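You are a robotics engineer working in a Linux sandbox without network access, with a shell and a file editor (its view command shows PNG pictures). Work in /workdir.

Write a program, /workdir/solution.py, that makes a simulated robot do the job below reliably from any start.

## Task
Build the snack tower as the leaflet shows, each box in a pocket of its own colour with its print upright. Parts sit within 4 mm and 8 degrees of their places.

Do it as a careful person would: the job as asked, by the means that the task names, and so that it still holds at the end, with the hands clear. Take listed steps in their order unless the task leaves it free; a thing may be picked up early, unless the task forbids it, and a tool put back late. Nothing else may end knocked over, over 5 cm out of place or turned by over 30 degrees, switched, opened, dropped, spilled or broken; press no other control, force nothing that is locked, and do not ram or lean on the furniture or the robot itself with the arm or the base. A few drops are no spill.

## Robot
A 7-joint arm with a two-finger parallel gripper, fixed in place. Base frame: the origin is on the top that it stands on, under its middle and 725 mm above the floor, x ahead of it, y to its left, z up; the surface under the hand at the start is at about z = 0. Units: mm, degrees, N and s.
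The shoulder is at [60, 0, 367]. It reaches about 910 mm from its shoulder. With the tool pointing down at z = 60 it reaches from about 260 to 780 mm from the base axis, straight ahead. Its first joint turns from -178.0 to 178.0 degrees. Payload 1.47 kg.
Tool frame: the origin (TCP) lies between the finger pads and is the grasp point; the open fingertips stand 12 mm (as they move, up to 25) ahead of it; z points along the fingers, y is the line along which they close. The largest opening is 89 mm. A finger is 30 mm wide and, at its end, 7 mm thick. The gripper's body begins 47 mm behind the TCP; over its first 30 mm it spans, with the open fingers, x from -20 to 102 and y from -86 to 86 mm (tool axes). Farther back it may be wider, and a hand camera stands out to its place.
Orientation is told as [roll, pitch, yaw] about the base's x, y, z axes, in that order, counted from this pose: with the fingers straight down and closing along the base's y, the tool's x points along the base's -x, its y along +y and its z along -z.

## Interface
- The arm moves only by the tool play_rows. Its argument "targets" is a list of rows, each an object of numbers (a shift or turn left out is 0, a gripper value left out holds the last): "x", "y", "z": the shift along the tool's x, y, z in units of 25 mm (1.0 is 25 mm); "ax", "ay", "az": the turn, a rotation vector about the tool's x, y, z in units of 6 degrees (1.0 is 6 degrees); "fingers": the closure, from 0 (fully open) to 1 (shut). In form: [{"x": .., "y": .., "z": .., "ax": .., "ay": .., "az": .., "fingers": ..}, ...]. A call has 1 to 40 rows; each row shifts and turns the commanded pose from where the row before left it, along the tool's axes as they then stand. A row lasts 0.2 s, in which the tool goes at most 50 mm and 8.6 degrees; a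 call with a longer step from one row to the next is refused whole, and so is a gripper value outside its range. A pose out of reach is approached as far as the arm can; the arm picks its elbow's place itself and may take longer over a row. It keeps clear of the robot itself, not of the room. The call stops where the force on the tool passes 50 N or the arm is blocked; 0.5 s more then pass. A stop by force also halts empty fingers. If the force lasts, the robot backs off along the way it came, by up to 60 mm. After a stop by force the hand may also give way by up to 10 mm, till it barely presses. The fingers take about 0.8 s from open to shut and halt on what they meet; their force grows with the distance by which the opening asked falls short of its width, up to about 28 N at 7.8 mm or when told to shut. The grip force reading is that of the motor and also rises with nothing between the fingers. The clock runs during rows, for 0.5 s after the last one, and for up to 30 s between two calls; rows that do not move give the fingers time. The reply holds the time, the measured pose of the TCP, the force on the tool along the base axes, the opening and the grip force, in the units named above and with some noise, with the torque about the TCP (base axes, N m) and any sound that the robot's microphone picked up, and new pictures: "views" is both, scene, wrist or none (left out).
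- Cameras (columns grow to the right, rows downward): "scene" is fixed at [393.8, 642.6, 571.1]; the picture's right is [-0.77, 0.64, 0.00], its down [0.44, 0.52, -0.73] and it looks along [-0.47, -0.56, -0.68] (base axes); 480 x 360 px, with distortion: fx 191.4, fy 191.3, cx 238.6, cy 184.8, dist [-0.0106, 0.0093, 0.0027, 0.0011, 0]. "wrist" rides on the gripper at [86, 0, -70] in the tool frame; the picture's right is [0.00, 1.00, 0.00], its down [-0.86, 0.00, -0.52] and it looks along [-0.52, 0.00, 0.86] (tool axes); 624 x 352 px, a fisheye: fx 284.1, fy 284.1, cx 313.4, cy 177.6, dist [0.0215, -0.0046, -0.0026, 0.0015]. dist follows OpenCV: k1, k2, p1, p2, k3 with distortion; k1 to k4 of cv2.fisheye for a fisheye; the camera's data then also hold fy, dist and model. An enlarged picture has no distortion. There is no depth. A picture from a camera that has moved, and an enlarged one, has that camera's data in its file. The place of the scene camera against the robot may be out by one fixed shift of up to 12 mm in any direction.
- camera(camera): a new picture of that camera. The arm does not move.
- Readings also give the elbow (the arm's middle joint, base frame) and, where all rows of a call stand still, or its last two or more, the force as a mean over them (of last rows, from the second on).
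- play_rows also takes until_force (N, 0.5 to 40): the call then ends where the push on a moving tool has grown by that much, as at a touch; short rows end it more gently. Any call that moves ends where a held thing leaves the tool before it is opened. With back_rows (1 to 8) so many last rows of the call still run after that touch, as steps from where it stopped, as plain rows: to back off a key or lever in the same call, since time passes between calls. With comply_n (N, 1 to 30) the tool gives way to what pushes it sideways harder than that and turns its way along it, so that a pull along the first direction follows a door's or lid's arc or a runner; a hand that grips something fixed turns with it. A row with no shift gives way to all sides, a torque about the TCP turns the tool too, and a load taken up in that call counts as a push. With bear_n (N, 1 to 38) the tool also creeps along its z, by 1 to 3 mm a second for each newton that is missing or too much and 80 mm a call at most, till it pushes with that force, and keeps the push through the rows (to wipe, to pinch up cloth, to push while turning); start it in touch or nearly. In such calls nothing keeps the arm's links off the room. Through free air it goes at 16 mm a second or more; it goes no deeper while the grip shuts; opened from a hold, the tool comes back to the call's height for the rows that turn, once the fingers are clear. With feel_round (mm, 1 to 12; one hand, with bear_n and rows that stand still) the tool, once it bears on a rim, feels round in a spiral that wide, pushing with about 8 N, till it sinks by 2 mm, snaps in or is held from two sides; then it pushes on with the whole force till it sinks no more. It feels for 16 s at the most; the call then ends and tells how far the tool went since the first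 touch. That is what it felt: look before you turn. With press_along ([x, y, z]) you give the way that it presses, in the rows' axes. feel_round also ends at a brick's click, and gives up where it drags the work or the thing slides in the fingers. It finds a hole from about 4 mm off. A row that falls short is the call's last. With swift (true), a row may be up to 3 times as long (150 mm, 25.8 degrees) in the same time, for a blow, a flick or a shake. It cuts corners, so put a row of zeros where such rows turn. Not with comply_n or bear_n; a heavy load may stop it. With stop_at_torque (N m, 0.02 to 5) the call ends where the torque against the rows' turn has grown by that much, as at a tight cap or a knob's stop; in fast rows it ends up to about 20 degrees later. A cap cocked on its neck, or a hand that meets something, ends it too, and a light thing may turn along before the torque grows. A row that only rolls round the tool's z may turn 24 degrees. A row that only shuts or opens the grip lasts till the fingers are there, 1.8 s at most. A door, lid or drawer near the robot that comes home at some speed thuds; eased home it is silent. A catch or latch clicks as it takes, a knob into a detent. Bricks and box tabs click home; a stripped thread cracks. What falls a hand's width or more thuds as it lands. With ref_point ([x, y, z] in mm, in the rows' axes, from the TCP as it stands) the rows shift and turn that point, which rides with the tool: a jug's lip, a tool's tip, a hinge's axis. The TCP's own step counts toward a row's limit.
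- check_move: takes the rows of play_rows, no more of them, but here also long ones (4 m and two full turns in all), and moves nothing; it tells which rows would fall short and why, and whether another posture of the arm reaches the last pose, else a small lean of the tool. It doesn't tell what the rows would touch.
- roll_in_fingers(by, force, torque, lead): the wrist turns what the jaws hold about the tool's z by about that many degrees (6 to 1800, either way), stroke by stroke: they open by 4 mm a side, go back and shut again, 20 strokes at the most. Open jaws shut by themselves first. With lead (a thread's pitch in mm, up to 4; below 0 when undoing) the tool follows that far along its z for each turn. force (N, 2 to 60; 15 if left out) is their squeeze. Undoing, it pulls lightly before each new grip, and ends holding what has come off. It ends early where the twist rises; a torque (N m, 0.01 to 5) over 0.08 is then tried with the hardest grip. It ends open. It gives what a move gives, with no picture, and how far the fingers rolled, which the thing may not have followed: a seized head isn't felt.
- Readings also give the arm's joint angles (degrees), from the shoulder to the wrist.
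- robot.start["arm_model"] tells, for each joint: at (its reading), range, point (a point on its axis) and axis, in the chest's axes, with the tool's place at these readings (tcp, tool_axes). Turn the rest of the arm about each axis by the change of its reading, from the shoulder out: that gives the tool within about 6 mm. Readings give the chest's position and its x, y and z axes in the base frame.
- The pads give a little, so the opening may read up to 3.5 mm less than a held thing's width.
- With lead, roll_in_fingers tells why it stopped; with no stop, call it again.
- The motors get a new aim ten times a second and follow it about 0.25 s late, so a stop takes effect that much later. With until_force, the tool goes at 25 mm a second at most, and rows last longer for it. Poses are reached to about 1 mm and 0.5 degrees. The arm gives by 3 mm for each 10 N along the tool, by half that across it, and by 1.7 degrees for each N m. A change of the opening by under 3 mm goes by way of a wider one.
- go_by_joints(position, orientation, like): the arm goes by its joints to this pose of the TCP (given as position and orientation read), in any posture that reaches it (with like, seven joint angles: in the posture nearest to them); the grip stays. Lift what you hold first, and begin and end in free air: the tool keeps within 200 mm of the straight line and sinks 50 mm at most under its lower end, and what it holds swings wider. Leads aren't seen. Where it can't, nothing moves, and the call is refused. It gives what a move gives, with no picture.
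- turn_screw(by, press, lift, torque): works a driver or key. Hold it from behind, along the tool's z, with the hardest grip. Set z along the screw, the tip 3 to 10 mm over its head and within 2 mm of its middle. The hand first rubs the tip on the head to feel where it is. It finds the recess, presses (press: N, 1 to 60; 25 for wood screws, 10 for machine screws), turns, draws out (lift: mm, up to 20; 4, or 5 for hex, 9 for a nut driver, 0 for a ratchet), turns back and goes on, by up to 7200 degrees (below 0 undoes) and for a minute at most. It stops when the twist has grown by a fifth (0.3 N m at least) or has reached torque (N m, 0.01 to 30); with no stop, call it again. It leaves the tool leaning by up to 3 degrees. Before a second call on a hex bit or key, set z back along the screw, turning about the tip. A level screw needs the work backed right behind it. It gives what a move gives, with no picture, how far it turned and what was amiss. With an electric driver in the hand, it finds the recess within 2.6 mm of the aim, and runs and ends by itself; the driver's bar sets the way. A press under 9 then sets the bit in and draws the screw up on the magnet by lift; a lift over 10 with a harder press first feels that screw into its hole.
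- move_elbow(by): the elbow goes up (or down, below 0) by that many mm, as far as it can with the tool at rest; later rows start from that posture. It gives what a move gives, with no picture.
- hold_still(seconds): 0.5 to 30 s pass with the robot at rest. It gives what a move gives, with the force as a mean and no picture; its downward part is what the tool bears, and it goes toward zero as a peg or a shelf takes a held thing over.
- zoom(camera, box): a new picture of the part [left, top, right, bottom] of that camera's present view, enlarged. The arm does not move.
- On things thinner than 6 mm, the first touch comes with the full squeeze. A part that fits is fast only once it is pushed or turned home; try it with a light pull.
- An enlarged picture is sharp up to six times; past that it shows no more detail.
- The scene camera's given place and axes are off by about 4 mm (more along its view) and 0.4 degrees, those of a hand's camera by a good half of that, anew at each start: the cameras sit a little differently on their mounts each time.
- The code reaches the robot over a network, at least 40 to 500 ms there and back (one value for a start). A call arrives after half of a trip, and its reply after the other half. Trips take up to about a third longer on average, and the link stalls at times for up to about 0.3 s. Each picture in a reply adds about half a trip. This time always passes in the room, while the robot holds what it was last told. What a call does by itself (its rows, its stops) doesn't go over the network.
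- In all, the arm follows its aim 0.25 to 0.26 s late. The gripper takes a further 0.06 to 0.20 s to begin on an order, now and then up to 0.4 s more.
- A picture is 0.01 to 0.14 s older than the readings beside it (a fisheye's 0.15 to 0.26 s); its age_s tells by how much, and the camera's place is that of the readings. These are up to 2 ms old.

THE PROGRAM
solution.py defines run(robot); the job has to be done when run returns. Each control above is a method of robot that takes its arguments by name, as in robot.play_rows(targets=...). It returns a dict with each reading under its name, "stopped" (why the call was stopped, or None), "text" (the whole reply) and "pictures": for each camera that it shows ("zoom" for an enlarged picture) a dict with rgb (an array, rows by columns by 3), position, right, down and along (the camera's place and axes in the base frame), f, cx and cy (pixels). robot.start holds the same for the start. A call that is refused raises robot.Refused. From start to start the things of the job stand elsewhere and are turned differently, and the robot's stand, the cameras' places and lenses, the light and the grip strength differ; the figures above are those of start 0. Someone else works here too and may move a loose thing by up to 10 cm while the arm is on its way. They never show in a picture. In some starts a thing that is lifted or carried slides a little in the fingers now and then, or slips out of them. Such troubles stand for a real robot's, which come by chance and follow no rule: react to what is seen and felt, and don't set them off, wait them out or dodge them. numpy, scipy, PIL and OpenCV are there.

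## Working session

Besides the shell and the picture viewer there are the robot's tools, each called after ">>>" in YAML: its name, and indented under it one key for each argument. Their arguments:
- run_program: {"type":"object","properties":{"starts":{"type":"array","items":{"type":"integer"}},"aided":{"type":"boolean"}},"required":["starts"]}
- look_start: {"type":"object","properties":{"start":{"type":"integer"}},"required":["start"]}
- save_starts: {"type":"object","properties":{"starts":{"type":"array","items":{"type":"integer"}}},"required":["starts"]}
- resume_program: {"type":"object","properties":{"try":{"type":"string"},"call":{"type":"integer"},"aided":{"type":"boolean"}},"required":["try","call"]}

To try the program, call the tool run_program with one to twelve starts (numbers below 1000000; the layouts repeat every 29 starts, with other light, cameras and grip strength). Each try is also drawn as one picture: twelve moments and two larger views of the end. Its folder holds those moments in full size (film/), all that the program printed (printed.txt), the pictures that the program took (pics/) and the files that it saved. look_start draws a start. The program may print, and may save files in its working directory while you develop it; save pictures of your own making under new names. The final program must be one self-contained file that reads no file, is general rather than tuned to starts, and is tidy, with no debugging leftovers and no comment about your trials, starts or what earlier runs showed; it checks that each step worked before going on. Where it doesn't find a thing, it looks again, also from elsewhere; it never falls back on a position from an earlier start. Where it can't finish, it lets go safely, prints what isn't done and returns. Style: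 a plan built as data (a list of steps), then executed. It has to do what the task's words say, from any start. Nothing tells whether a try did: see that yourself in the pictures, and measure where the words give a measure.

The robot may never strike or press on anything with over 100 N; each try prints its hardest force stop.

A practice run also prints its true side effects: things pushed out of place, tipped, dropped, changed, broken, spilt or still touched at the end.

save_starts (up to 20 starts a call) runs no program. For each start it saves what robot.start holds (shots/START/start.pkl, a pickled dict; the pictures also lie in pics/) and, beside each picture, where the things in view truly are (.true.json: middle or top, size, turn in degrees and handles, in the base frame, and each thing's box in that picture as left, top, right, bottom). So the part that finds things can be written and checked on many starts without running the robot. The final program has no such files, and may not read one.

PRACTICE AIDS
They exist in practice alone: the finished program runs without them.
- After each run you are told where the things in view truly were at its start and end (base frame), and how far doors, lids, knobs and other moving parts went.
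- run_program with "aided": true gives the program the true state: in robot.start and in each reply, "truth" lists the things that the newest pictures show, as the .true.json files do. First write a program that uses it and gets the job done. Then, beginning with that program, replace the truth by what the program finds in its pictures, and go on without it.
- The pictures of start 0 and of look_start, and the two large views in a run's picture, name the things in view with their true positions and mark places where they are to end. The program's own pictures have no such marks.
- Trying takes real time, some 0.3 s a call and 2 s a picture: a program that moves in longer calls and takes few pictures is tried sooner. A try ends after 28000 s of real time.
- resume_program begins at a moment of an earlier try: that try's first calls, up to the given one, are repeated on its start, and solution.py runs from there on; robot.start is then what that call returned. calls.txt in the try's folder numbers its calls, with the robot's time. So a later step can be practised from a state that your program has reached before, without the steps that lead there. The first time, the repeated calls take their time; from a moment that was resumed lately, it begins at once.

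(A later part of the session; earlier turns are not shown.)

```bash
cd /workdir; cat src/p1*.py src/p2*.py
```

```text
"""Builds the snack tower.

The program keeps a model of the table and of everything on it, fitted to
pictures from the hand's camera. PLAN lists the leaflet's steps. Each step
finds its part, plans a grasp that also suits the part's seat, measures how
the part lies in the fingers, puts it in, and looks whether it sits there.
Units: mm, N; angles are in degrees except joint angles, which are radians.
"""
import time
from collections import namedtuple
from dataclasses import dataclass
from functools import lru_cache
from itertools import product

import cv2
import numpy as np
from scipy import ndimage
from scipy.linalg import block_diag
from scipy.spatial.transform import Rotation

# ---------------------------------------------------------------- geometry

UP = np.array([0.0, 0.0, 1.0])


def shift(x=0.0, y=0.0, z=0.0):
    pose = np.eye(4)
    pose[:3, 3] = x, y, z
    return pose


def twist(rotvec, offset=(0, 0, 0)):
    """The pose with this rotation vector (radians) and this origin."""
    pose = shift(*offset)
    pose[:3, :3] = cv2.Rodrigues(np.asarray(rotvec, float))[0]
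    return pose


def turn(axis, degrees):
    return twist(np.radians(degrees) * np.eye(3)["xyz".index(axis)])


def inverse(pose):
    return np.linalg.inv(pose)


def carry(pose, points):
    """Points moved by a pose, or by each pose of a stack."""
    return points @ np.swapaxes(pose[..., :3, :3], -1, -2) + pose[..., None, :3, 3]


def rotvec_of(pose):
    return Rotation.from_matrix(pose[..., :3, :3]).as_rotvec()


def norm(vectors):
    return np.sqrt((np.asarray(vectors) ** 2).sum(-1))


def unit(vectors):
    return vectors / (norm(vectors)[..., None] + 1e-12)


def apart(a, b):
    """Distance and angle between two poses."""
    return norm(a[..., :3, 3] - b[..., :3, 3]), np.degrees(norm(rotvec_of(inverse(a) @ b)))


def within(a, b, mm, degrees):
    distance, angle = apart(a, b)
    return (distance < mm) & (angle < degrees)


def between(a, b, share):
    pose = a @ twist(rotvec_of(inverse(a) @ b) * share)
    pose[:3, 3] = a[:3, 3] + share * (b[:3, 3] - a[:3, 3])
    return pose


def tilt_of(pose):
    return np.degrees(np.arccos(np.clip(pose[..., 2, 2], -1, 1)))


def yaw_of(pose):
    return np.degrees(np.arctan2(pose[..., 1, 0], pose[..., 0, 0]))


def roll_pitch_yaw(pose):
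    yaw = yaw_of(pose)
    rest = turn("z", -yaw) @ pose
    return [float(angle) for angle in (*np.degrees(np.arctan2([-rest[1, 2], -rest[2, 0]], [rest[1, 1], rest[0, 0]])), yaw)]


def steps(low, high, pitch):
    """Evenly spread values from low to high, at most a pitch apart."""
    return np.linspace(low, high, int(np.ceil((high - low) / pitch - 1e-6)) + 1)


def lattice(*axes):
    return np.stack(np.meshgrid(*axes, indexing="ij"), -1).reshape(-1, len(axes))


# A block or an elliptic cylinder round its z axis; bore is the half size of a hole along z,
# and taper the slope by which a block's sides lean in.
Solid = namedtuple("Solid", "pose half bore round colour taper", defaults=[0.0])


def block(colour, width, depth, z0, z1, at=np.eye(4), bore=(0, 0), is_round=False):
    return Solid(at @ shift(z=(z0 + z1) / 2), np.array([width, depth, z1 - z0]) / 2,
                 np.array(bore) / 2, is_round, colour)


def cylinder(colour, diameter, z0, z1, at=np.eye(4), bore=0):
    return block(colour, diameter, diameter, z0, z1, at, (bore, bore), True)


def frustum(colour, bottom, top, z0, z1):
    return block(colour, *[(bottom + top) / 2] * 2, z0, z1)._replace(taper=(bottom - top) / 2 / (z1 - z0))


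def placed(solids, pose):
    return [solid._replace(pose=pose @ solid.pose) for solid in solids]


def outline_distance(solid, half, x, y):
    if solid.round:
        return (np.hypot(x / half[0], y / half[1]) - 1) * min(half[:2])
    x, y = np.abs(x) - half[0], np.abs(y) - half[1]
    return np.hypot(np.maximum(x, 0), np.maximum(y, 0)) + np.minimum(np.maximum(x, y), 0)


def distance_to(solid, points):
    local = (points - solid.pose[:3, 3]) @ solid.pose[:3, :3]
    x, y, z = local[..., 0], local[..., 1], np.abs(local[..., 2]) - solid.half[2]
    side = outline_distance(solid, solid.half, x, y)
    if solid.bore[0]:
        side = np.maximum(side, -outline_distance(solid, solid.bore, x, y))
    return np.hypot(np.maximum(side, 0), np.maximum(z, 0)) + np.minimum(np.maximum(side, z), 0)


def clearance(solids, centres, radii, enough=40.0):
    """For each set of spheres (centres: sets x spheres x 3), its least gap to the solids."""
    gaps = np.full(len(centres), float(enough))
    if len(centres):
        low, high = centres.min(1), centres.max(1)
        middle, spread = (low + high) / 2, norm(high - low) / 2 + radii.max()
        for solid in solids:
            near = np.flatnonzero(distance_to(solid, middle) - spread < gaps)
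            if len(near):
                gaps[near] = np.minimum(gaps[near], (distance_to(solid, centres[near]) - radii).min(1))
    return gaps


def span_inside(normals, offsets, start, ways):
    """Where rays enter and leave the room behind some planes."""
    rates = normals @ ways.T + 1e-12
    reach = (offsets - normals @ start)[:, None] / rates
    return np.where(rates < 0, reach, -np.inf).max(0), np.where(rates < 0, np.inf, reach).min(0)


def outline_span(solid, half, start, ways):
    if not solid.round:
        return span_inside(np.c_[(1, -1, 0, 0), (0, 0, 1, -1), [solid.taper] * 4], half[[0, 0, 1, 1]], start, ways)
    start, ways = start[:2] / half[:2], ways[:, :2] / half[:2]
    a, b = (ways ** 2).sum(1) + 1e-15, ways @ start
    square = b * b - a * (start @ start - 1)
    root = np.sign(square) * np.sqrt(np.abs(square))
    return (-b - root) / a, (-b + root) / a


def cast(solids, origin, ways):
    """How far each ray goes and which solid it meets first (-1: none)."""
    depth, index = np.full(len(ways), np.inf), np.full(len(ways), -1)
    for k, solid in enumerate(solids):
        offset = solid.pose[:3, 3] - origin
        radius, far = norm(solid.half), norm(offset)
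        cone = np.sqrt(far ** 2 - radius ** 2) if far > radius else -np.inf
        rays = np.flatnonzero(ways @ offset > cone)
        if not len(rays):
            continue
        start, local = -offset @ solid.pose[:3, :3], ways[rays] @ solid.pose[:3, :3]
        a, b = outline_span(solid, solid.half, start, local)
        z0, z1 = span_inside(np.array([UP, -UP]), solid.half[2], start, local)
        a, b = np.maximum(a, z0), np.minimum(b, z1)
        if solid.bore[0]:
            c, d = outline_span(solid, solid.bore, start, local)
            a = np.where((c < a) & (a < d), d, a)
        hit = (a < b) & (a > 0) & (a < depth[rays])
        depth[rays[hit]], index[rays[hit]] = a[hit], k
    return depth, index


def edges_of(solid, eye, pitch):
    """Points along a solid's edges, as seen from the eye, and the edges' directions there."""
    points, tangents = [], []

    def line(a, b):
        a, b = (np.array([*(corner - np.sign(corner) * solid.taper * z), z]) for corner, z in (a, b))
        count = max(1, int(norm(b - a) / pitch))
        points.append(a + np.outer((np.arange(count) + 0.5) / count, b - a))
        tangents.append(np.tile(unit(b - a), (count, 1)))

    top = solid.half[2]
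    for half in [solid.half[:2]] + [solid.bore] * bool(solid.bore[0]):
        if solid.round:
            angle = np.linspace(0, 2 * np.pi, max(8, int(np.pi * half.sum() / pitch)), endpoint=False)
            for z in (-top, top):
                points.append(np.c_[half[0] * np.cos(angle), half[1] * np.sin(angle), 0 * angle + z])
                tangents.append(unit(np.c_[-half[0] * np.sin(angle), half[1] * np.cos(angle), 0 * angle]))
            seen = ((eye - solid.pose[:3, 3]) @ solid.pose[:3, :3])[:2] / half
            spread = np.arccos(min(1.0, 1 / (norm(seen) + 1e-9)))
            uprights = [half * (np.cos(a), np.sin(a)) for a in np.arctan2(seen[1], seen[0]) + np.array([-spread, spread])]
        else:
            uprights = [half * sign for sign in ((1, 1), (-1, 1), (-1, -1), (1, -1))]
            for z, k in product((-top, top), range(4)):
                line((uprights[k - 1], z), (uprights[k], z))
        for corner in uprights:
            line((corner, -top), (corner, top))
    return carry(solid.pose, np.vstack(points)), np.vstack(tangents) @ solid.pose[:3, :3].T


def skin_of(solid, pitch):
    """Patches that cover a solid: their middles, and their normals scaled by their areas."""
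    def middles(half):
        count = int(np.ceil(2 * half / pitch))
        return ((np.arange(count) + 0.5) / count * 2 - 1) * half

    points, faces, top = [], [], solid.half[2]
    for half, outward in [(solid.half[:2], 1)] + [(solid.bore, -1)] * bool(solid.bore[0]):
        if solid.round:
            angle = np.linspace(0, 2 * np.pi, max(6, int(np.pi * half.sum() / pitch)), endpoint=False)
            corners = half * np.c_[np.cos(angle), np.sin(angle)]
        else:
            ends = half * np.array([(1, 1), (-1, 1), (-1, -1), (1, -1)])
            corners = np.vstack([np.linspace(a, b, int(np.ceil(norm(b - a) / pitch)), endpoint=False)
                                 for a, b in zip(ends, np.roll(ends, -1, 0))])
        sides, zero = np.roll(corners, -1, 0) - corners, np.zeros(len(corners))
        levels = middles(top)
        for z in levels:
            points.append(np.c_[corners + sides / 2, zero + z])
            faces.append(np.c_[sides[:, 1], -sides[:, 0], zero] * outward * 2 * top / len(levels))
    if solid.bore[0]:
        lid = (corners + sides / 2) * (1 + solid.half[:2] / solid.bore) / 2
    else:
        lid = lattice(middles(solid.half[0]), middles(solid.half[1]))
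        lid = lid[outline_distance(solid, solid.half, *lid.T) < 0]
    area = (np.pi if solid.round else 4) * (solid.half[:2].prod() - solid.bore.prod())
    for side in (-1, 1):
        points.append(np.c_[lid, np.full(len(lid), side * top)])
        faces.append(np.tile(side * area / len(lid) * UP, (len(lid), 1)))
    return carry(solid.pose, np.vstack(points)), np.vstack(faces) @ solid.pose[:3, :3].T


def lowest(solids):
    """The height of the solids' lowest point."""
    def drop(solid):
        reach = np.abs(solid.pose[2, :3]) * solid.half
        return reach[2] + (norm(reach[:2]) if solid.round else reach[:2].sum())
    return min(solid.pose[2, 3] - drop(solid) for solid in solids)


def spheres_of(blocks, bead=10.0):
    """Spheres that fill the blocks, each a little larger than would just fit; beads fill out the edges of thick ones."""
    centres, radii = [], []
    for solid in blocks:
        radius = solid.half.min()
        groups = [(lattice(*(steps(radius - h, h - radius, 1.5 * radius) for h in solid.half)), 1.1 * radius)]
        if radius > 1.5 * bead:
            beads = lattice(*(steps(bead - h, h - bead, 3 * bead) for h in solid.half))
            groups.append((beads[(np.abs(beads) > solid.half - bead - 0.01).sum(1) > 1], bead))
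        for points, size in groups:
            centres.append(carry(solid.pose, points))
            radii.append(np.full(len(points), size))
    return np.vstack(centres), np.concatenate(radii)


# ---------------------------------------------------------------- the things

DARK, WHITE, TAN, RED, BLUE, GREEN, PINK, PURPLE, HAND = range(9)


@dataclass(eq=False)
class Kind:
    name: str
    colour: int
    solids: list        # its shape, in a frame whose z is up when it stands
    half: np.ndarray    # half its overall size
    fold: int           # so many turns about its z look alike
    rests: list         # the ways in which it lies still, upright first


UPRIGHT = [np.eye(4)]
ROUNDING = 1.4       # of the boxes' edges
BOARD_TOP = 8.0
BASE_FLOOR, TIER_FLOOR = 12.0, 8.0
SHOULDER = 84.0      # from the post's foot to where the tier rests
STEM_SEAT = 36.0     # from the tier's underside to the bottom of the hole in its hub


def pocket_pose(angle, radius):
    return turn("z", angle) @ shift(radius) @ turn("z", 90)


BASE_POCKETS = [pocket_pose(45 * k, 68.2) for k in range(8)]
TIER_POCKETS = [pocket_pose(90 * k, 51.1) for k in range(4)]


def box_kind(name, colour, width, height):
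    return Kind(name, colour, [block(colour, width, 18, 0, height)], np.array([width, 18, height]) / 2, 2,
                UPRIGHT + [turn("x", 90), turn("y", 90)])


RED_BOX = box_kind("red wafer box", RED, 40, 80)
BLUE_BOX = box_kind("blue wafer box", BLUE, 40, 80)
GREEN_BOX = box_kind("green mint box", GREEN, 36, 56)
BOXES = (RED_BOX, BLUE_BOX, GREEN_BOX)

BASE = Kind("tower base", PINK,
            [cylinder(TAN, 200, 0, 11.5), cylinder(PINK, 182.4, 11.5, 38, bore=176.7),
             block(WHITE, 37, 37, 11.5, 29.6, bore=(27.8, 27.8))]
            + [block((RED, BLUE)[k % 2], 48, 25.8, 11.5, 33.6, at, (42.8, 20.4)) for k, at in enumerate(BASE_POCKETS)],
            np.array([100, 100, 19.0]), 4, UPRIGHT)
POST = Kind("centre post", WHITE,
            [cylinder(WHITE, 42, 20, 84), frustum(WHITE, 23.6, 26, 0, 3), block(WHITE, 26, 26, 3, 20),
             block(WHITE, 18, 18, 84, 96), frustum(WHITE, 18, 13.8, 96, 100)],
            np.array([21, 21, 50.0]), 4, UPRIGHT + [turn("x", 90) @ turn("z", roll) for roll in (0, 30, 60)])
TIER = Kind("upper tier", PINK,
            [cylinder(TAN, 150, 0, 7.5), cylinder(PINK, 143.6, 7.5, 28, bore=138), cylinder(WHITE, 40, 7.5, 58, bore=7)]
            + [block(GREEN, 43.8, 25.9, 7.5, 24.2, at, (38.4, 20.2)) for at in TIER_POCKETS],
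            np.array([75, 75, 29.0]), 4, UPRIGHT)
FLOWER = Kind("flower topper", PURPLE,
              [block(PURPLE, 34, 19.7, -1.5, 1.5, turn("z", 60 * k) @ shift(15, 0, 56) @ turn("y", -42), is_round=True)
               for k in range(6)] + [cylinder(GREEN, 5.8, 0, 52), cylinder(TAN, 15.6, 54, 61.6)],
              np.array([29, 26, 35.0]), 6, UPRIGHT + [turn("x", 70), turn("x", 180)])
LEAFLET = Kind("leaflet", WHITE,
               [block(WHITE, 297, 420, -3, 0, shift(-96, 0, 2) @ turn("y", -62) @ shift(148.5)),
                block(WHITE, 190, 420, 0, 3), block(HAND, 60, 300, 3, 200, shift(55))],
               np.array([96, 210, 132.0]), 1, UPRIGHT)


def board_kind(name, fittings):
    return Kind(name, TAN, [block(TAN, 260, 270, 0, BOARD_TOP)] + fittings, np.array([130, 135, 10.0]), 1, UPRIGHT)


WAFER_BOARD = board_kind("wafer board", [
    block(TAN, *size, BOARD_TOP, 20, shift(x, y), np.subtract(size, 8))
    for x, y in lattice([-86, 0, 86], [-88, 0, 88]) for size in [(36, 52) if x * y < 0 else (30, 52)]])
MINT_BOARD = board_kind("mint board", [block(TAN, 30, 48, BOARD_TOP, 20, shift(-93, y), (22, 40)) for y in (-102, -34, 34, 102)]
                        + [cylinder(TAN, 20, BOARD_TOP, 34, shift(40, 92), 7)])

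# The table's frame has its x toward the back wall. A second wall stands at its right end,
# and a bench with other work on it adjoins its left end. The arm stays near the table's front.
TABLE_HALF = np.array([400.0, 625.0])
ROOM = [block(DARK, 4000, 4000, -200, 0),
        block(WHITE, 400, 4000, 0, 1600, shift(595)), block(WHITE, 4000, 400, 0, 1600, shift(0, -820)),
        block(HAND, 400, 4000, 0, 1600, shift(-1100)), block(HAND, 700, 600, 0, 90, shift(50, 985)), block(HAND, 300, 600, 0, 290, shift(290, 1100))]


class Thing:
    def __init__(self, kind, pose):
        self.kind, self.pose = kind, pose
        self.carrier = None     # the part of the tower that it sits in
        self.views = []         # pictures that show it where it is
        self.leans = False      # it doesn't lie flat on the ground
        self.failures = 0       # attempts to move it that came to nothing

    @property
    def solids(self):
        return placed(self.kind.solids, self.pose)

    @property
    def middle(self):
        return (self.pose @ shift(z=self.kind.half[2]))[:3, 3]


@lru_cache(maxsize=None)
def hull_of(kind):
    """Points spread over the thing."""
    points = np.vstack([edges_of(solid, 1e3 * UP, 8)[0] for solid in kind.solids] + [skin_of(solid, 14)[0] for solid in kind.solids])
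    return points[np.unique(np.round(points / 9), axis=0, return_index=True)[1]]


def twins(kind, pose):
    """All the poses in which the thing looks as it does in this one."""
    return [pose @ turn("z", 360 * k / kind.fold) for k in range(kind.fold)]


def nearest_twin(kind, pose, like):
    return min(twins(kind, pose), key=lambda twin: apart(twin, like)[1])


def end_for_end(kind, pose):
    return pose @ shift(z=2 * kind.half[2]) @ turn("y", 180)
```

```bash
cd /workdir; cat src/p3*.py
```

```text
# ---------------------------------------------------------------- the robot

OPEN = 88.7
SPARE = 14.0      # the open fingers stand this much wider than what they are to take
DOWN = np.diag([-1.0, 1.0, -1.0, 1.0])     # the tool's pose at orientation zero
PAD_CORNERS = lattice([-14, 14], [1, 6], [-1])

POLE = shift(-100, 170)
STAND = [block(DARK, 270, 345, 68, 100, shift(5, 42.5)), cylinder(DARK, 200, 0, 68),
         cylinder(DARK, 56, 100, 1600, POLE), cylinder(DARK, 84, 100, 122, POLE)]
COLUMN = [cylinder(WHITE, 130, 100, 430, shift(60, 0))]


class Trouble(Exception):
    """Something did not go as planned."""


def gape(width):
    """How far the fingers open for a thing of this width."""
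    return np.minimum(width + SPARE, OPEN)


def finger_tip(opening):
    """How far the fingertips stand ahead of the TCP; the fingers swing on 55 mm links."""
    return np.sqrt(55 ** 2 - (opening / 2 - 9) ** 2) - 29.9


def finger_solids(opening):
    """Each finger, and the two links that bend out from it to the knuckle and back to the palm."""
    half, tip, shut = opening / 2, finger_tip(opening), OPEN - opening
    solids = []
    for side in (-1, 1):
        solids += [block(HAND, width, outer - inner, tip - back, tip - front, shift(y=side * (half + (inner + outer) / 2)))
                   for width, inner, outer, front, back in ((30, 0, 7, 0, 40), (22, 1, 13, 10, 44), (30, 3, 24, 36, 60))]
        knuckle = np.array([0, side * (half + 36 + 0.14 * shut), tip - 80 + 0.2 * shut])
        for end in ((0, side * (half + 16), tip - 50), (0, side * 44, knuckle[2] - 16)):
            way = end - knuckle
            at = shift(*knuckle) @ turn("x", np.degrees(np.arctan2(-way[1], way[2])))
            solids.append(block(HAND, 20, 17, -8.5, norm(way) + 8.5, at))
    return solids


PALM = [block(HAND, 44, 108, -92, -47), block(HAND, 66, 108, -160, -88), block(HAND, 28, 44, -132, -82, shift(-45)),
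        block(HAND, 38, 32, -102, -63, shift(91)), block(HAND, 50, 20, -125, -92, shift(58))]     # the last two: the camera


@lru_cache(maxsize=None)
def hand_spheres(opening):
    """Spheres that cover the hand, and the fingertips as they stand once they have closed a little."""
    centres, radii = spheres_of(finger_solids(opening) + PALM)
    tips = np.vstack([(PAD_CORNERS + (0, gap / 2, finger_tip(gap))) * (1, side, 1)
                      for gap in (opening, max(opening - SPARE, 0)) for side in (-1, 1)])
    return np.vstack([centres, tips]), np.r_[radii, np.ones(len(tips))]


def hand_gaps(solids, poses, opening, load=None):
    """The least gap that the hand, and the points of what it holds, leave in each pose."""
    centres, radii = hand_spheres(opening)
    if load is not None:
        centres, radii = np.vstack([centres, load]), np.r_[radii, np.ones(len(load))]
    return clearance(solids + STAND + COLUMN, carry(poses, centres), radii)


def pieces(start, goal, pitch):
    """The poses that cut a straight way into rows."""
    distance, angle = apart(start, goal)
    count = max(1, int(np.ceil(max(distance / pitch, angle / 7))))
    return [between(start, goal, (k + 1) / count) for k in range(count)]


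class Chain:
    """The arm's kinematics. Every method takes stacks of postures or poses."""
    LINK_RADII = np.array([50, 52, 58, 68, 58, 58, 60, 64, 82, 70, 70, 70])

    def __init__(self, start):
        model = start["arm_model"]
        chest = np.round(start["chest position"])
        self.at = np.radians(model["at"])
        self.low, self.high = np.radians(model["range"]).T
        self.points, self.axes = np.array(model["point"]) + chest, unit(np.array(model["axis"], float))
        self.tool = shift(*(model["tcp"] + chest))
        self.tool[:3, :3] = Rotation.from_matrix(np.array(model["tool_axes"]).T).as_matrix()
        self.cross = np.array([np.cross(np.eye(3), axis) for axis in self.axes])

    def forward(self, q):
        """The tool's poses, and a point and the direction of each joint's axis."""
        angle = (q - self.at)[..., None, None]
        turns = np.eye(3) + np.sin(angle) * self.cross + (1 - np.cos(angle)) * (self.cross @ self.cross)
        pose = np.tile(np.eye(4), (len(q), 1, 1))
        rot, origin = pose[:, :3, :3], pose[:, :3, 3]
        points, axes = np.empty((2, len(q), 7, 3))
        for k in range(7):
            points[:, k], axes[:, k] = rot @ self.points[k] + origin, rot @ self.axes[k]
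            rot = rot @ turns[:, k]
            origin = points[:, k] - rot @ self.points[k]
        pose[:, :3, :3], pose[:, :3, 3] = rot, origin
        return pose @ self.tool, points, axes

    def jacobian(self, q):
        pose, points, axes = self.forward(q)
        moves = np.cross(axes, pose[:, None, :3, 3] - points) / 300
        return pose, np.concatenate([moves, axes], 2).transpose(0, 2, 1)

    def solve(self, goals, q, rounds=30):
        """Postures that reach the goals, found from q with little swivel of the elbow."""
        q, active = np.array(q, float), np.arange(len(q))
        ease = np.array([1, 1, 0.03, 1, 1, 1, 50])
        for _ in range(rounds):
            pose, jac = self.jacobian(q[active])
            error = np.c_[(goals[active, :3, 3] - pose[:, :3, 3]) / 300, np.cross(pose[:, :3, 2], goals[active, :3, 2])]
            eased = jac * ease
            step = eased.transpose(0, 2, 1) @ np.linalg.solve(eased @ jac.transpose(0, 2, 1) + 4e-4 * np.eye(6), error[..., None])
            step = step[..., 0] / np.maximum(1, np.abs(step[:, :6, 0]).max(1, keepdims=True) / 0.5)
            q[active, :6] = np.clip(q[active] + step, self.low + 0.04, self.high - 0.04)[:, :6]
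            active = active[norm(error) > 5e-4]
            if not len(active):
                break
        pose = self.forward(q)[0]
        roll = np.arctan2((goals[:, :3, 0] * pose[:, :3, 1]).sum(1), (goals[:, :3, 0] * pose[:, :3, 0]).sum(1))
        q[:, 6] = (q[:, 6] + roll + np.pi) % (2 * np.pi) - np.pi
        reached = (norm(goals[:, :3, 3] - pose[:, :3, 3]) < 0.5) & (norm(goals[:, :3, 2] - pose[:, :3, 2]) < 0.004)
        return q, reached & (np.abs(q[:, 6]) < self.high[6] - 0.1)

    def postures(self, goals, widely=False):
        """Postures for the goals, with the index of the goal that each reaches."""
        wrist = goals[:, :3, 3] - 200 * goals[:, :3, 2] - self.points[0]
        bearing = np.arctan2(wrist[:, 1], wrist[:, 0])
        seeds = [(0, 0, 0, 2.0, bend, 0.8, 0) for bend in (0, 1.5, -1.5)]
        if widely:
            seeds += [(-swivel, lean, swivel, 2.2, bend, 0.8, 0) for swivel in (-1.2, -0.6, 0.6, 1.2)
                      for lean in (-0.5, 0.6) for bend in (1.2, -1.2)]
            seeds += [(np.pi, -0.6, swivel, 2.0, bend, 0.8, 0) for swivel in (-2.6, 2.6) for bend in (1.2, -1.2)]
        which = np.repeat(np.arange(len(goals)), len(seeds))
        q = np.tile(np.array(seeds, float), (len(goals), 1))
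        q[:, 0] = (q[:, 0] + bearing[which] + np.pi) % (2 * np.pi) - np.pi
        q, reached = self.solve(goals[which], q)
        keep = np.flatnonzero(reached)
        keep = keep[np.unique(np.c_[which[keep], np.round(q[keep, :6] / 0.4)], axis=0, return_index=True)[1]]
        return q[keep], which[keep]

    def strain(self, q):
        """A cost for postures that are twisted, close to a limit, close to singular or have the elbow at or behind the pole."""
        room = np.minimum(q - self.low, self.high - q)
        weakest = np.linalg.svd(self.jacobian(q)[1], compute_uv=False)[:, -1]
        elbow, axis = (part[:, 3] for part in self.forward(q)[1:])
        by_pole = np.maximum(115 - norm((elbow - 70 * axis)[:, :2] - POLE[:2, 3]), -60 - elbow[:, 0])
        return (0.5 * np.abs(q[:, 2]) + 0.3 * np.abs(q[:, 4]) + 6 * np.maximum(0.25 - room, 0).sum(1)
                + 8 * np.maximum(0.25 - weakest, 0) + np.clip(by_pole / 12, 0, 4))

    def links(self, q):
        """The middles of spheres that cover the arm, from the flange back."""
        pose, points, axes = self.forward(q)
        tcp, way, wrist = pose[:, :3, 3], pose[:, :3, 2], points[:, 5]
        centres = ([tcp - back * way for back in (180, 215, 255)]
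                   + [wrist - back * axes[:, 4] for back in (0, 70, 140, 210, 280)] + [points[:, 3]]
                   + [points[:, 1] + share * (points[:, 3] - points[:, 1]) for share in (0.75, 0.5, 0.25)])
        return np.stack(centres, 1)


class Arm:
    """Moves the robot and keeps track of the pose that it was last told."""

    def __init__(self, robot):
        self.robot, self.chain = robot, Chain(robot.start)
        self.read(robot.start)
        self.opening, self.random = OPEN, np.random.default_rng(0)

    def read(self, reply, aim=None):
        self.reply = reply
        self.pose = shift(*reply["position"])
        self.pose[:3, :3] = Rotation.from_euler("xyz", reply["orientation"], degrees=True).as_matrix() @ DOWN[:3, :3]
        self.q, self.width = np.radians(reply["joint angles"]), reply["width"]
        on_aim = aim is not None and not reply["stopped"] and within(aim, self.pose, 5, 2.5)
        self.aim = aim if on_aim else self.pose
        return on_aim

    def follow(self, poses, **options):
        """Goes through poses that lie a row apart; tells whether it got to the last."""
        for first in range(0, len(poses), 40):
            part = [self.aim, *poses[first:first + 40]]
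            moves = [inverse(a) @ b for a, b in zip(part, part[1:])]
            rows = [dict(zip(("x", "y", "z", "ax", "ay", "az"),
                             np.r_[move[:3, 3] / 25, np.degrees(rotvec_of(move)) / 6].tolist())) for move in moves]
            if not self.read(self.robot.play_rows(targets=rows, **options), part[-1]):
                return False
        return True

    def line(self, goal, pitch=40.0, **options):
        """Goes straight to the goal; tells whether it got there."""
        return self.follow(pieces(self.aim, goal, pitch), **options)

    def settle(self, goal):
        """Takes out what is left between the measured pose and the goal."""
        for _ in range(3):
            if within(self.pose, goal, 0.5, 0.35):
                break
            self.line(self.aim @ inverse(self.pose) @ goal)

    def fingers(self, opening):
        closure = float(np.clip(1 - opening / OPEN, 0, 1))
        self.read(self.robot.play_rows(targets=[{"fingers": closure}]), self.aim)
        self.opening = opening

    def swing(self, q):
        """Goes to a posture by the joints, in hops that keep close to straight lines."""
        start = self.q
        path = start + np.linspace(0, 1, 25)[:, None] * (q - start)
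        poses = self.chain.forward(path)[0]
        tcp, first = poses[:, :3, 3], 0
        while first < len(path) - 1:
            last = len(path) - 1
            while last > first + 1:
                part = tcp[first:last + 1]
                if (norm(part - np.linspace(part[0], part[-1], len(part))).max() < 130
                        and part[:, 2].min() > min(part[0, 2], part[-1, 2]) - 30):
                    break
                last -= 1
            first = self.hop(path, poses, first, last)

    def hop(self, path, poses, first, last):
        """Goes along the path to the last place or, if the robot refuses that, to a nearer one; returns the place."""
        try:
            arrived = self.read(self.robot.go_by_joints(
                position=poses[last, :3, 3].tolist(), orientation=roll_pitch_yaw(poses[last] @ DOWN),
                like=np.degrees(path[last]).tolist()), poses[last])
        except self.robot.Refused:
            if last > first + 2:
                return self.hop(path, poses, first, (first + last) // 2)
            arrived = self.line(poses[last], 30)
        if not arrived:
            raise Trouble(self.reply["stopped"] or "the arm fell short")
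        return last

    def gaps(self, solids, q, opening, load=None):
        """The least gap that the arm, the hand and what it holds leave in each posture."""
        return np.minimum(hand_gaps(solids, self.chain.forward(q)[0], opening, load), self.link_gaps(solids, q))

    def link_gaps(self, solids, q):
        links, radii = self.chain.links(q), self.chain.LINK_RADII
        return np.minimum(clearance(solids + STAND, links, radii) + 5, clearance(COLUMN, links[:, :5], radii[:5]) + 15)

    def travel(self, zones, goal, load=None, risk=None):
        way = Router(self, zones, goal, load, risk).find()
        if way is None:
            raise Trouble("no clear way")
        for q in way[1:]:
            self.swing(q)


class Router:
    """Finds postures that lead the arm, with the points of its load, clear of everything to a goal.

    zones: lists of solids; close to its ends, the way may be as near to a zone as that end is.
    risk: gives a price for each of the places that the load passes.
    """
    MARGIN = 18

    def __init__(self, arm, zones, goal, load, risk):
        self.arm, self.chain, self.zones, self.load, self.risk = arm, arm.chain, zones, load, risk
        self.ends, self.random = np.array([arm.q, goal]), arm.random
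        self.tight = [arm.gaps(zone, self.ends, arm.opening, load) - 2 for zone in zones]

    @staticmethod
    def samples(starts, stops):
        shares = np.linspace(0, 1, 4 + int(np.abs(stops - starts).max() / 0.05))
        return shares, (starts[:, None] + shares[:, None] * (stops - starts)[:, None]).reshape(-1, 7)

    def clear_share(self, starts, stops):
        """How much of each straight way is clear."""
        shares, q = self.samples(starts, stops)
        clear = ((q > self.chain.low) & (q < self.chain.high)).all(1)
        for zone, tight in zip(self.zones, self.tight):
            needed = np.minimum(self.MARGIN, (tight + 40 * np.abs(q[:, None] - self.ends).max(2)).min(1))
            clear &= self.arm.gaps(zone, q, self.arm.opening, self.load) >= needed
        return shares[np.maximum(clear.reshape(len(starts), -1).cumprod(1).sum(1) - 1, 0)]

    def prices(self, starts, stops):
        starts, stops = np.broadcast_arrays(np.atleast_2d(starts), stops)
        lengths = norm(stops - starts)
        if not self.risk:
            return lengths
        places = carry(self.chain.forward(self.samples(starts, stops)[1])[0], self.load.mean(0)[None])[:, 0]
        return lengths * (1 + self.risk(places).reshape(len(starts), -1).mean(1))

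    def is_clear(self, *way):
        return (self.clear_share(np.array(way[:-1]), np.array(way[1:])) == 1).all()

    def improved(self, way):
        """The way with its bends moved or left out, where that is cheaper and stays clear."""
        if self.risk and len(way) < 5:
            way = [q for a, b in zip(way, way[1:]) for q in np.linspace(a, b, 4 // (len(way) - 1) + 1)[:-1]] + way[-1:]
        for age in range(8):
            for k in range(len(way) - 2, 0, -1):
                before, bend, after = way[k - 1:k + 2]
                flatter = bend + self.random.uniform(0, 1, (12, 7)) ** 2 * (np.clip(bend, *np.sort([before, after], 0)) - bend)
                aside = self.random.normal(0, 0.2, (24, 3)) @ np.linalg.pinv(self.chain.jacobian(bend[None])[1][0], 0.05)[:, :3].T
                bends = np.vstack([bend, flatter, bend + aside])
                prices = self.prices(before, bends) + self.prices(bends, after)
                if (age > 3 or not self.risk) and self.prices(before, after)[0] < prices.min() + 0.5 and self.is_clear(before, after):
                    del way[k]
                    continue
                cheaper = [j for j in np.argsort(prices)[:12] if prices[j] < prices[0]]
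                way[k] = next((bends[j] for j in cheaper if self.is_clear(before, bends[j], after)), bend)
        return way

    def find(self, rounds=60):
        """The way, or None. Clear ways grow from both ends till two meet."""
        ends, random = self.ends, self.random
        lifts = np.array([shift(x, y, z) for z in (60, 130, 220) for x, y in ((0, 0), (-60, 0), (0, 60), (0, -60))])
        trees, tried = [[[q]] for q in ends], set()
        for age in range(rounds):
            tips = [np.array([way[-1] for way in tree]) for tree in trees]
            lengths = [np.array([norm(np.diff(way, axis=0)).sum() for way in tree]) for tree in trees]
            costs = norm(tips[0][:, None] - tips[1]) + (lengths[0][:, None] + lengths[1]) / max(age, 1)
            pairs = [pair for pair in zip(*np.unravel_index(np.argsort(costs, None)[:1000], costs.shape)) if pair not in tried][:16]
            tried.update(pairs)
            for i, j in pairs:
                if self.is_clear(tips[0][i], tips[1][j]):
                    return self.improved(trees[0][i] + trees[1][j][::-1])
            for tree, own in zip(trees, tips):
                aims = ends[0] + random.uniform(0, 1, (24, 1)) * (ends[1] - ends[0]) + random.normal(0, min(0.3 + 0.04 * age, 1.5), (24, 7))
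                if age == 0:
                    aims[:len(lifts)] = self.chain.solve(lifts @ self.chain.forward(own)[0], np.tile(own, (len(lifts), 1)))[0]
                nearest = norm(aims[:, None] - own).argmin(1)
                moves = np.clip(aims, self.chain.low + 0.1, self.chain.high - 0.1) - own[nearest]
                moves /= np.maximum(1, np.abs(moves).max(1, keepdims=True))
                shares = self.clear_share(own[nearest], own[nearest] + moves)
                tree += [tree[k] + [own[k] + share * move] for k, move, share in zip(nearest, moves, shares) if share > 0.15]
        return None
```

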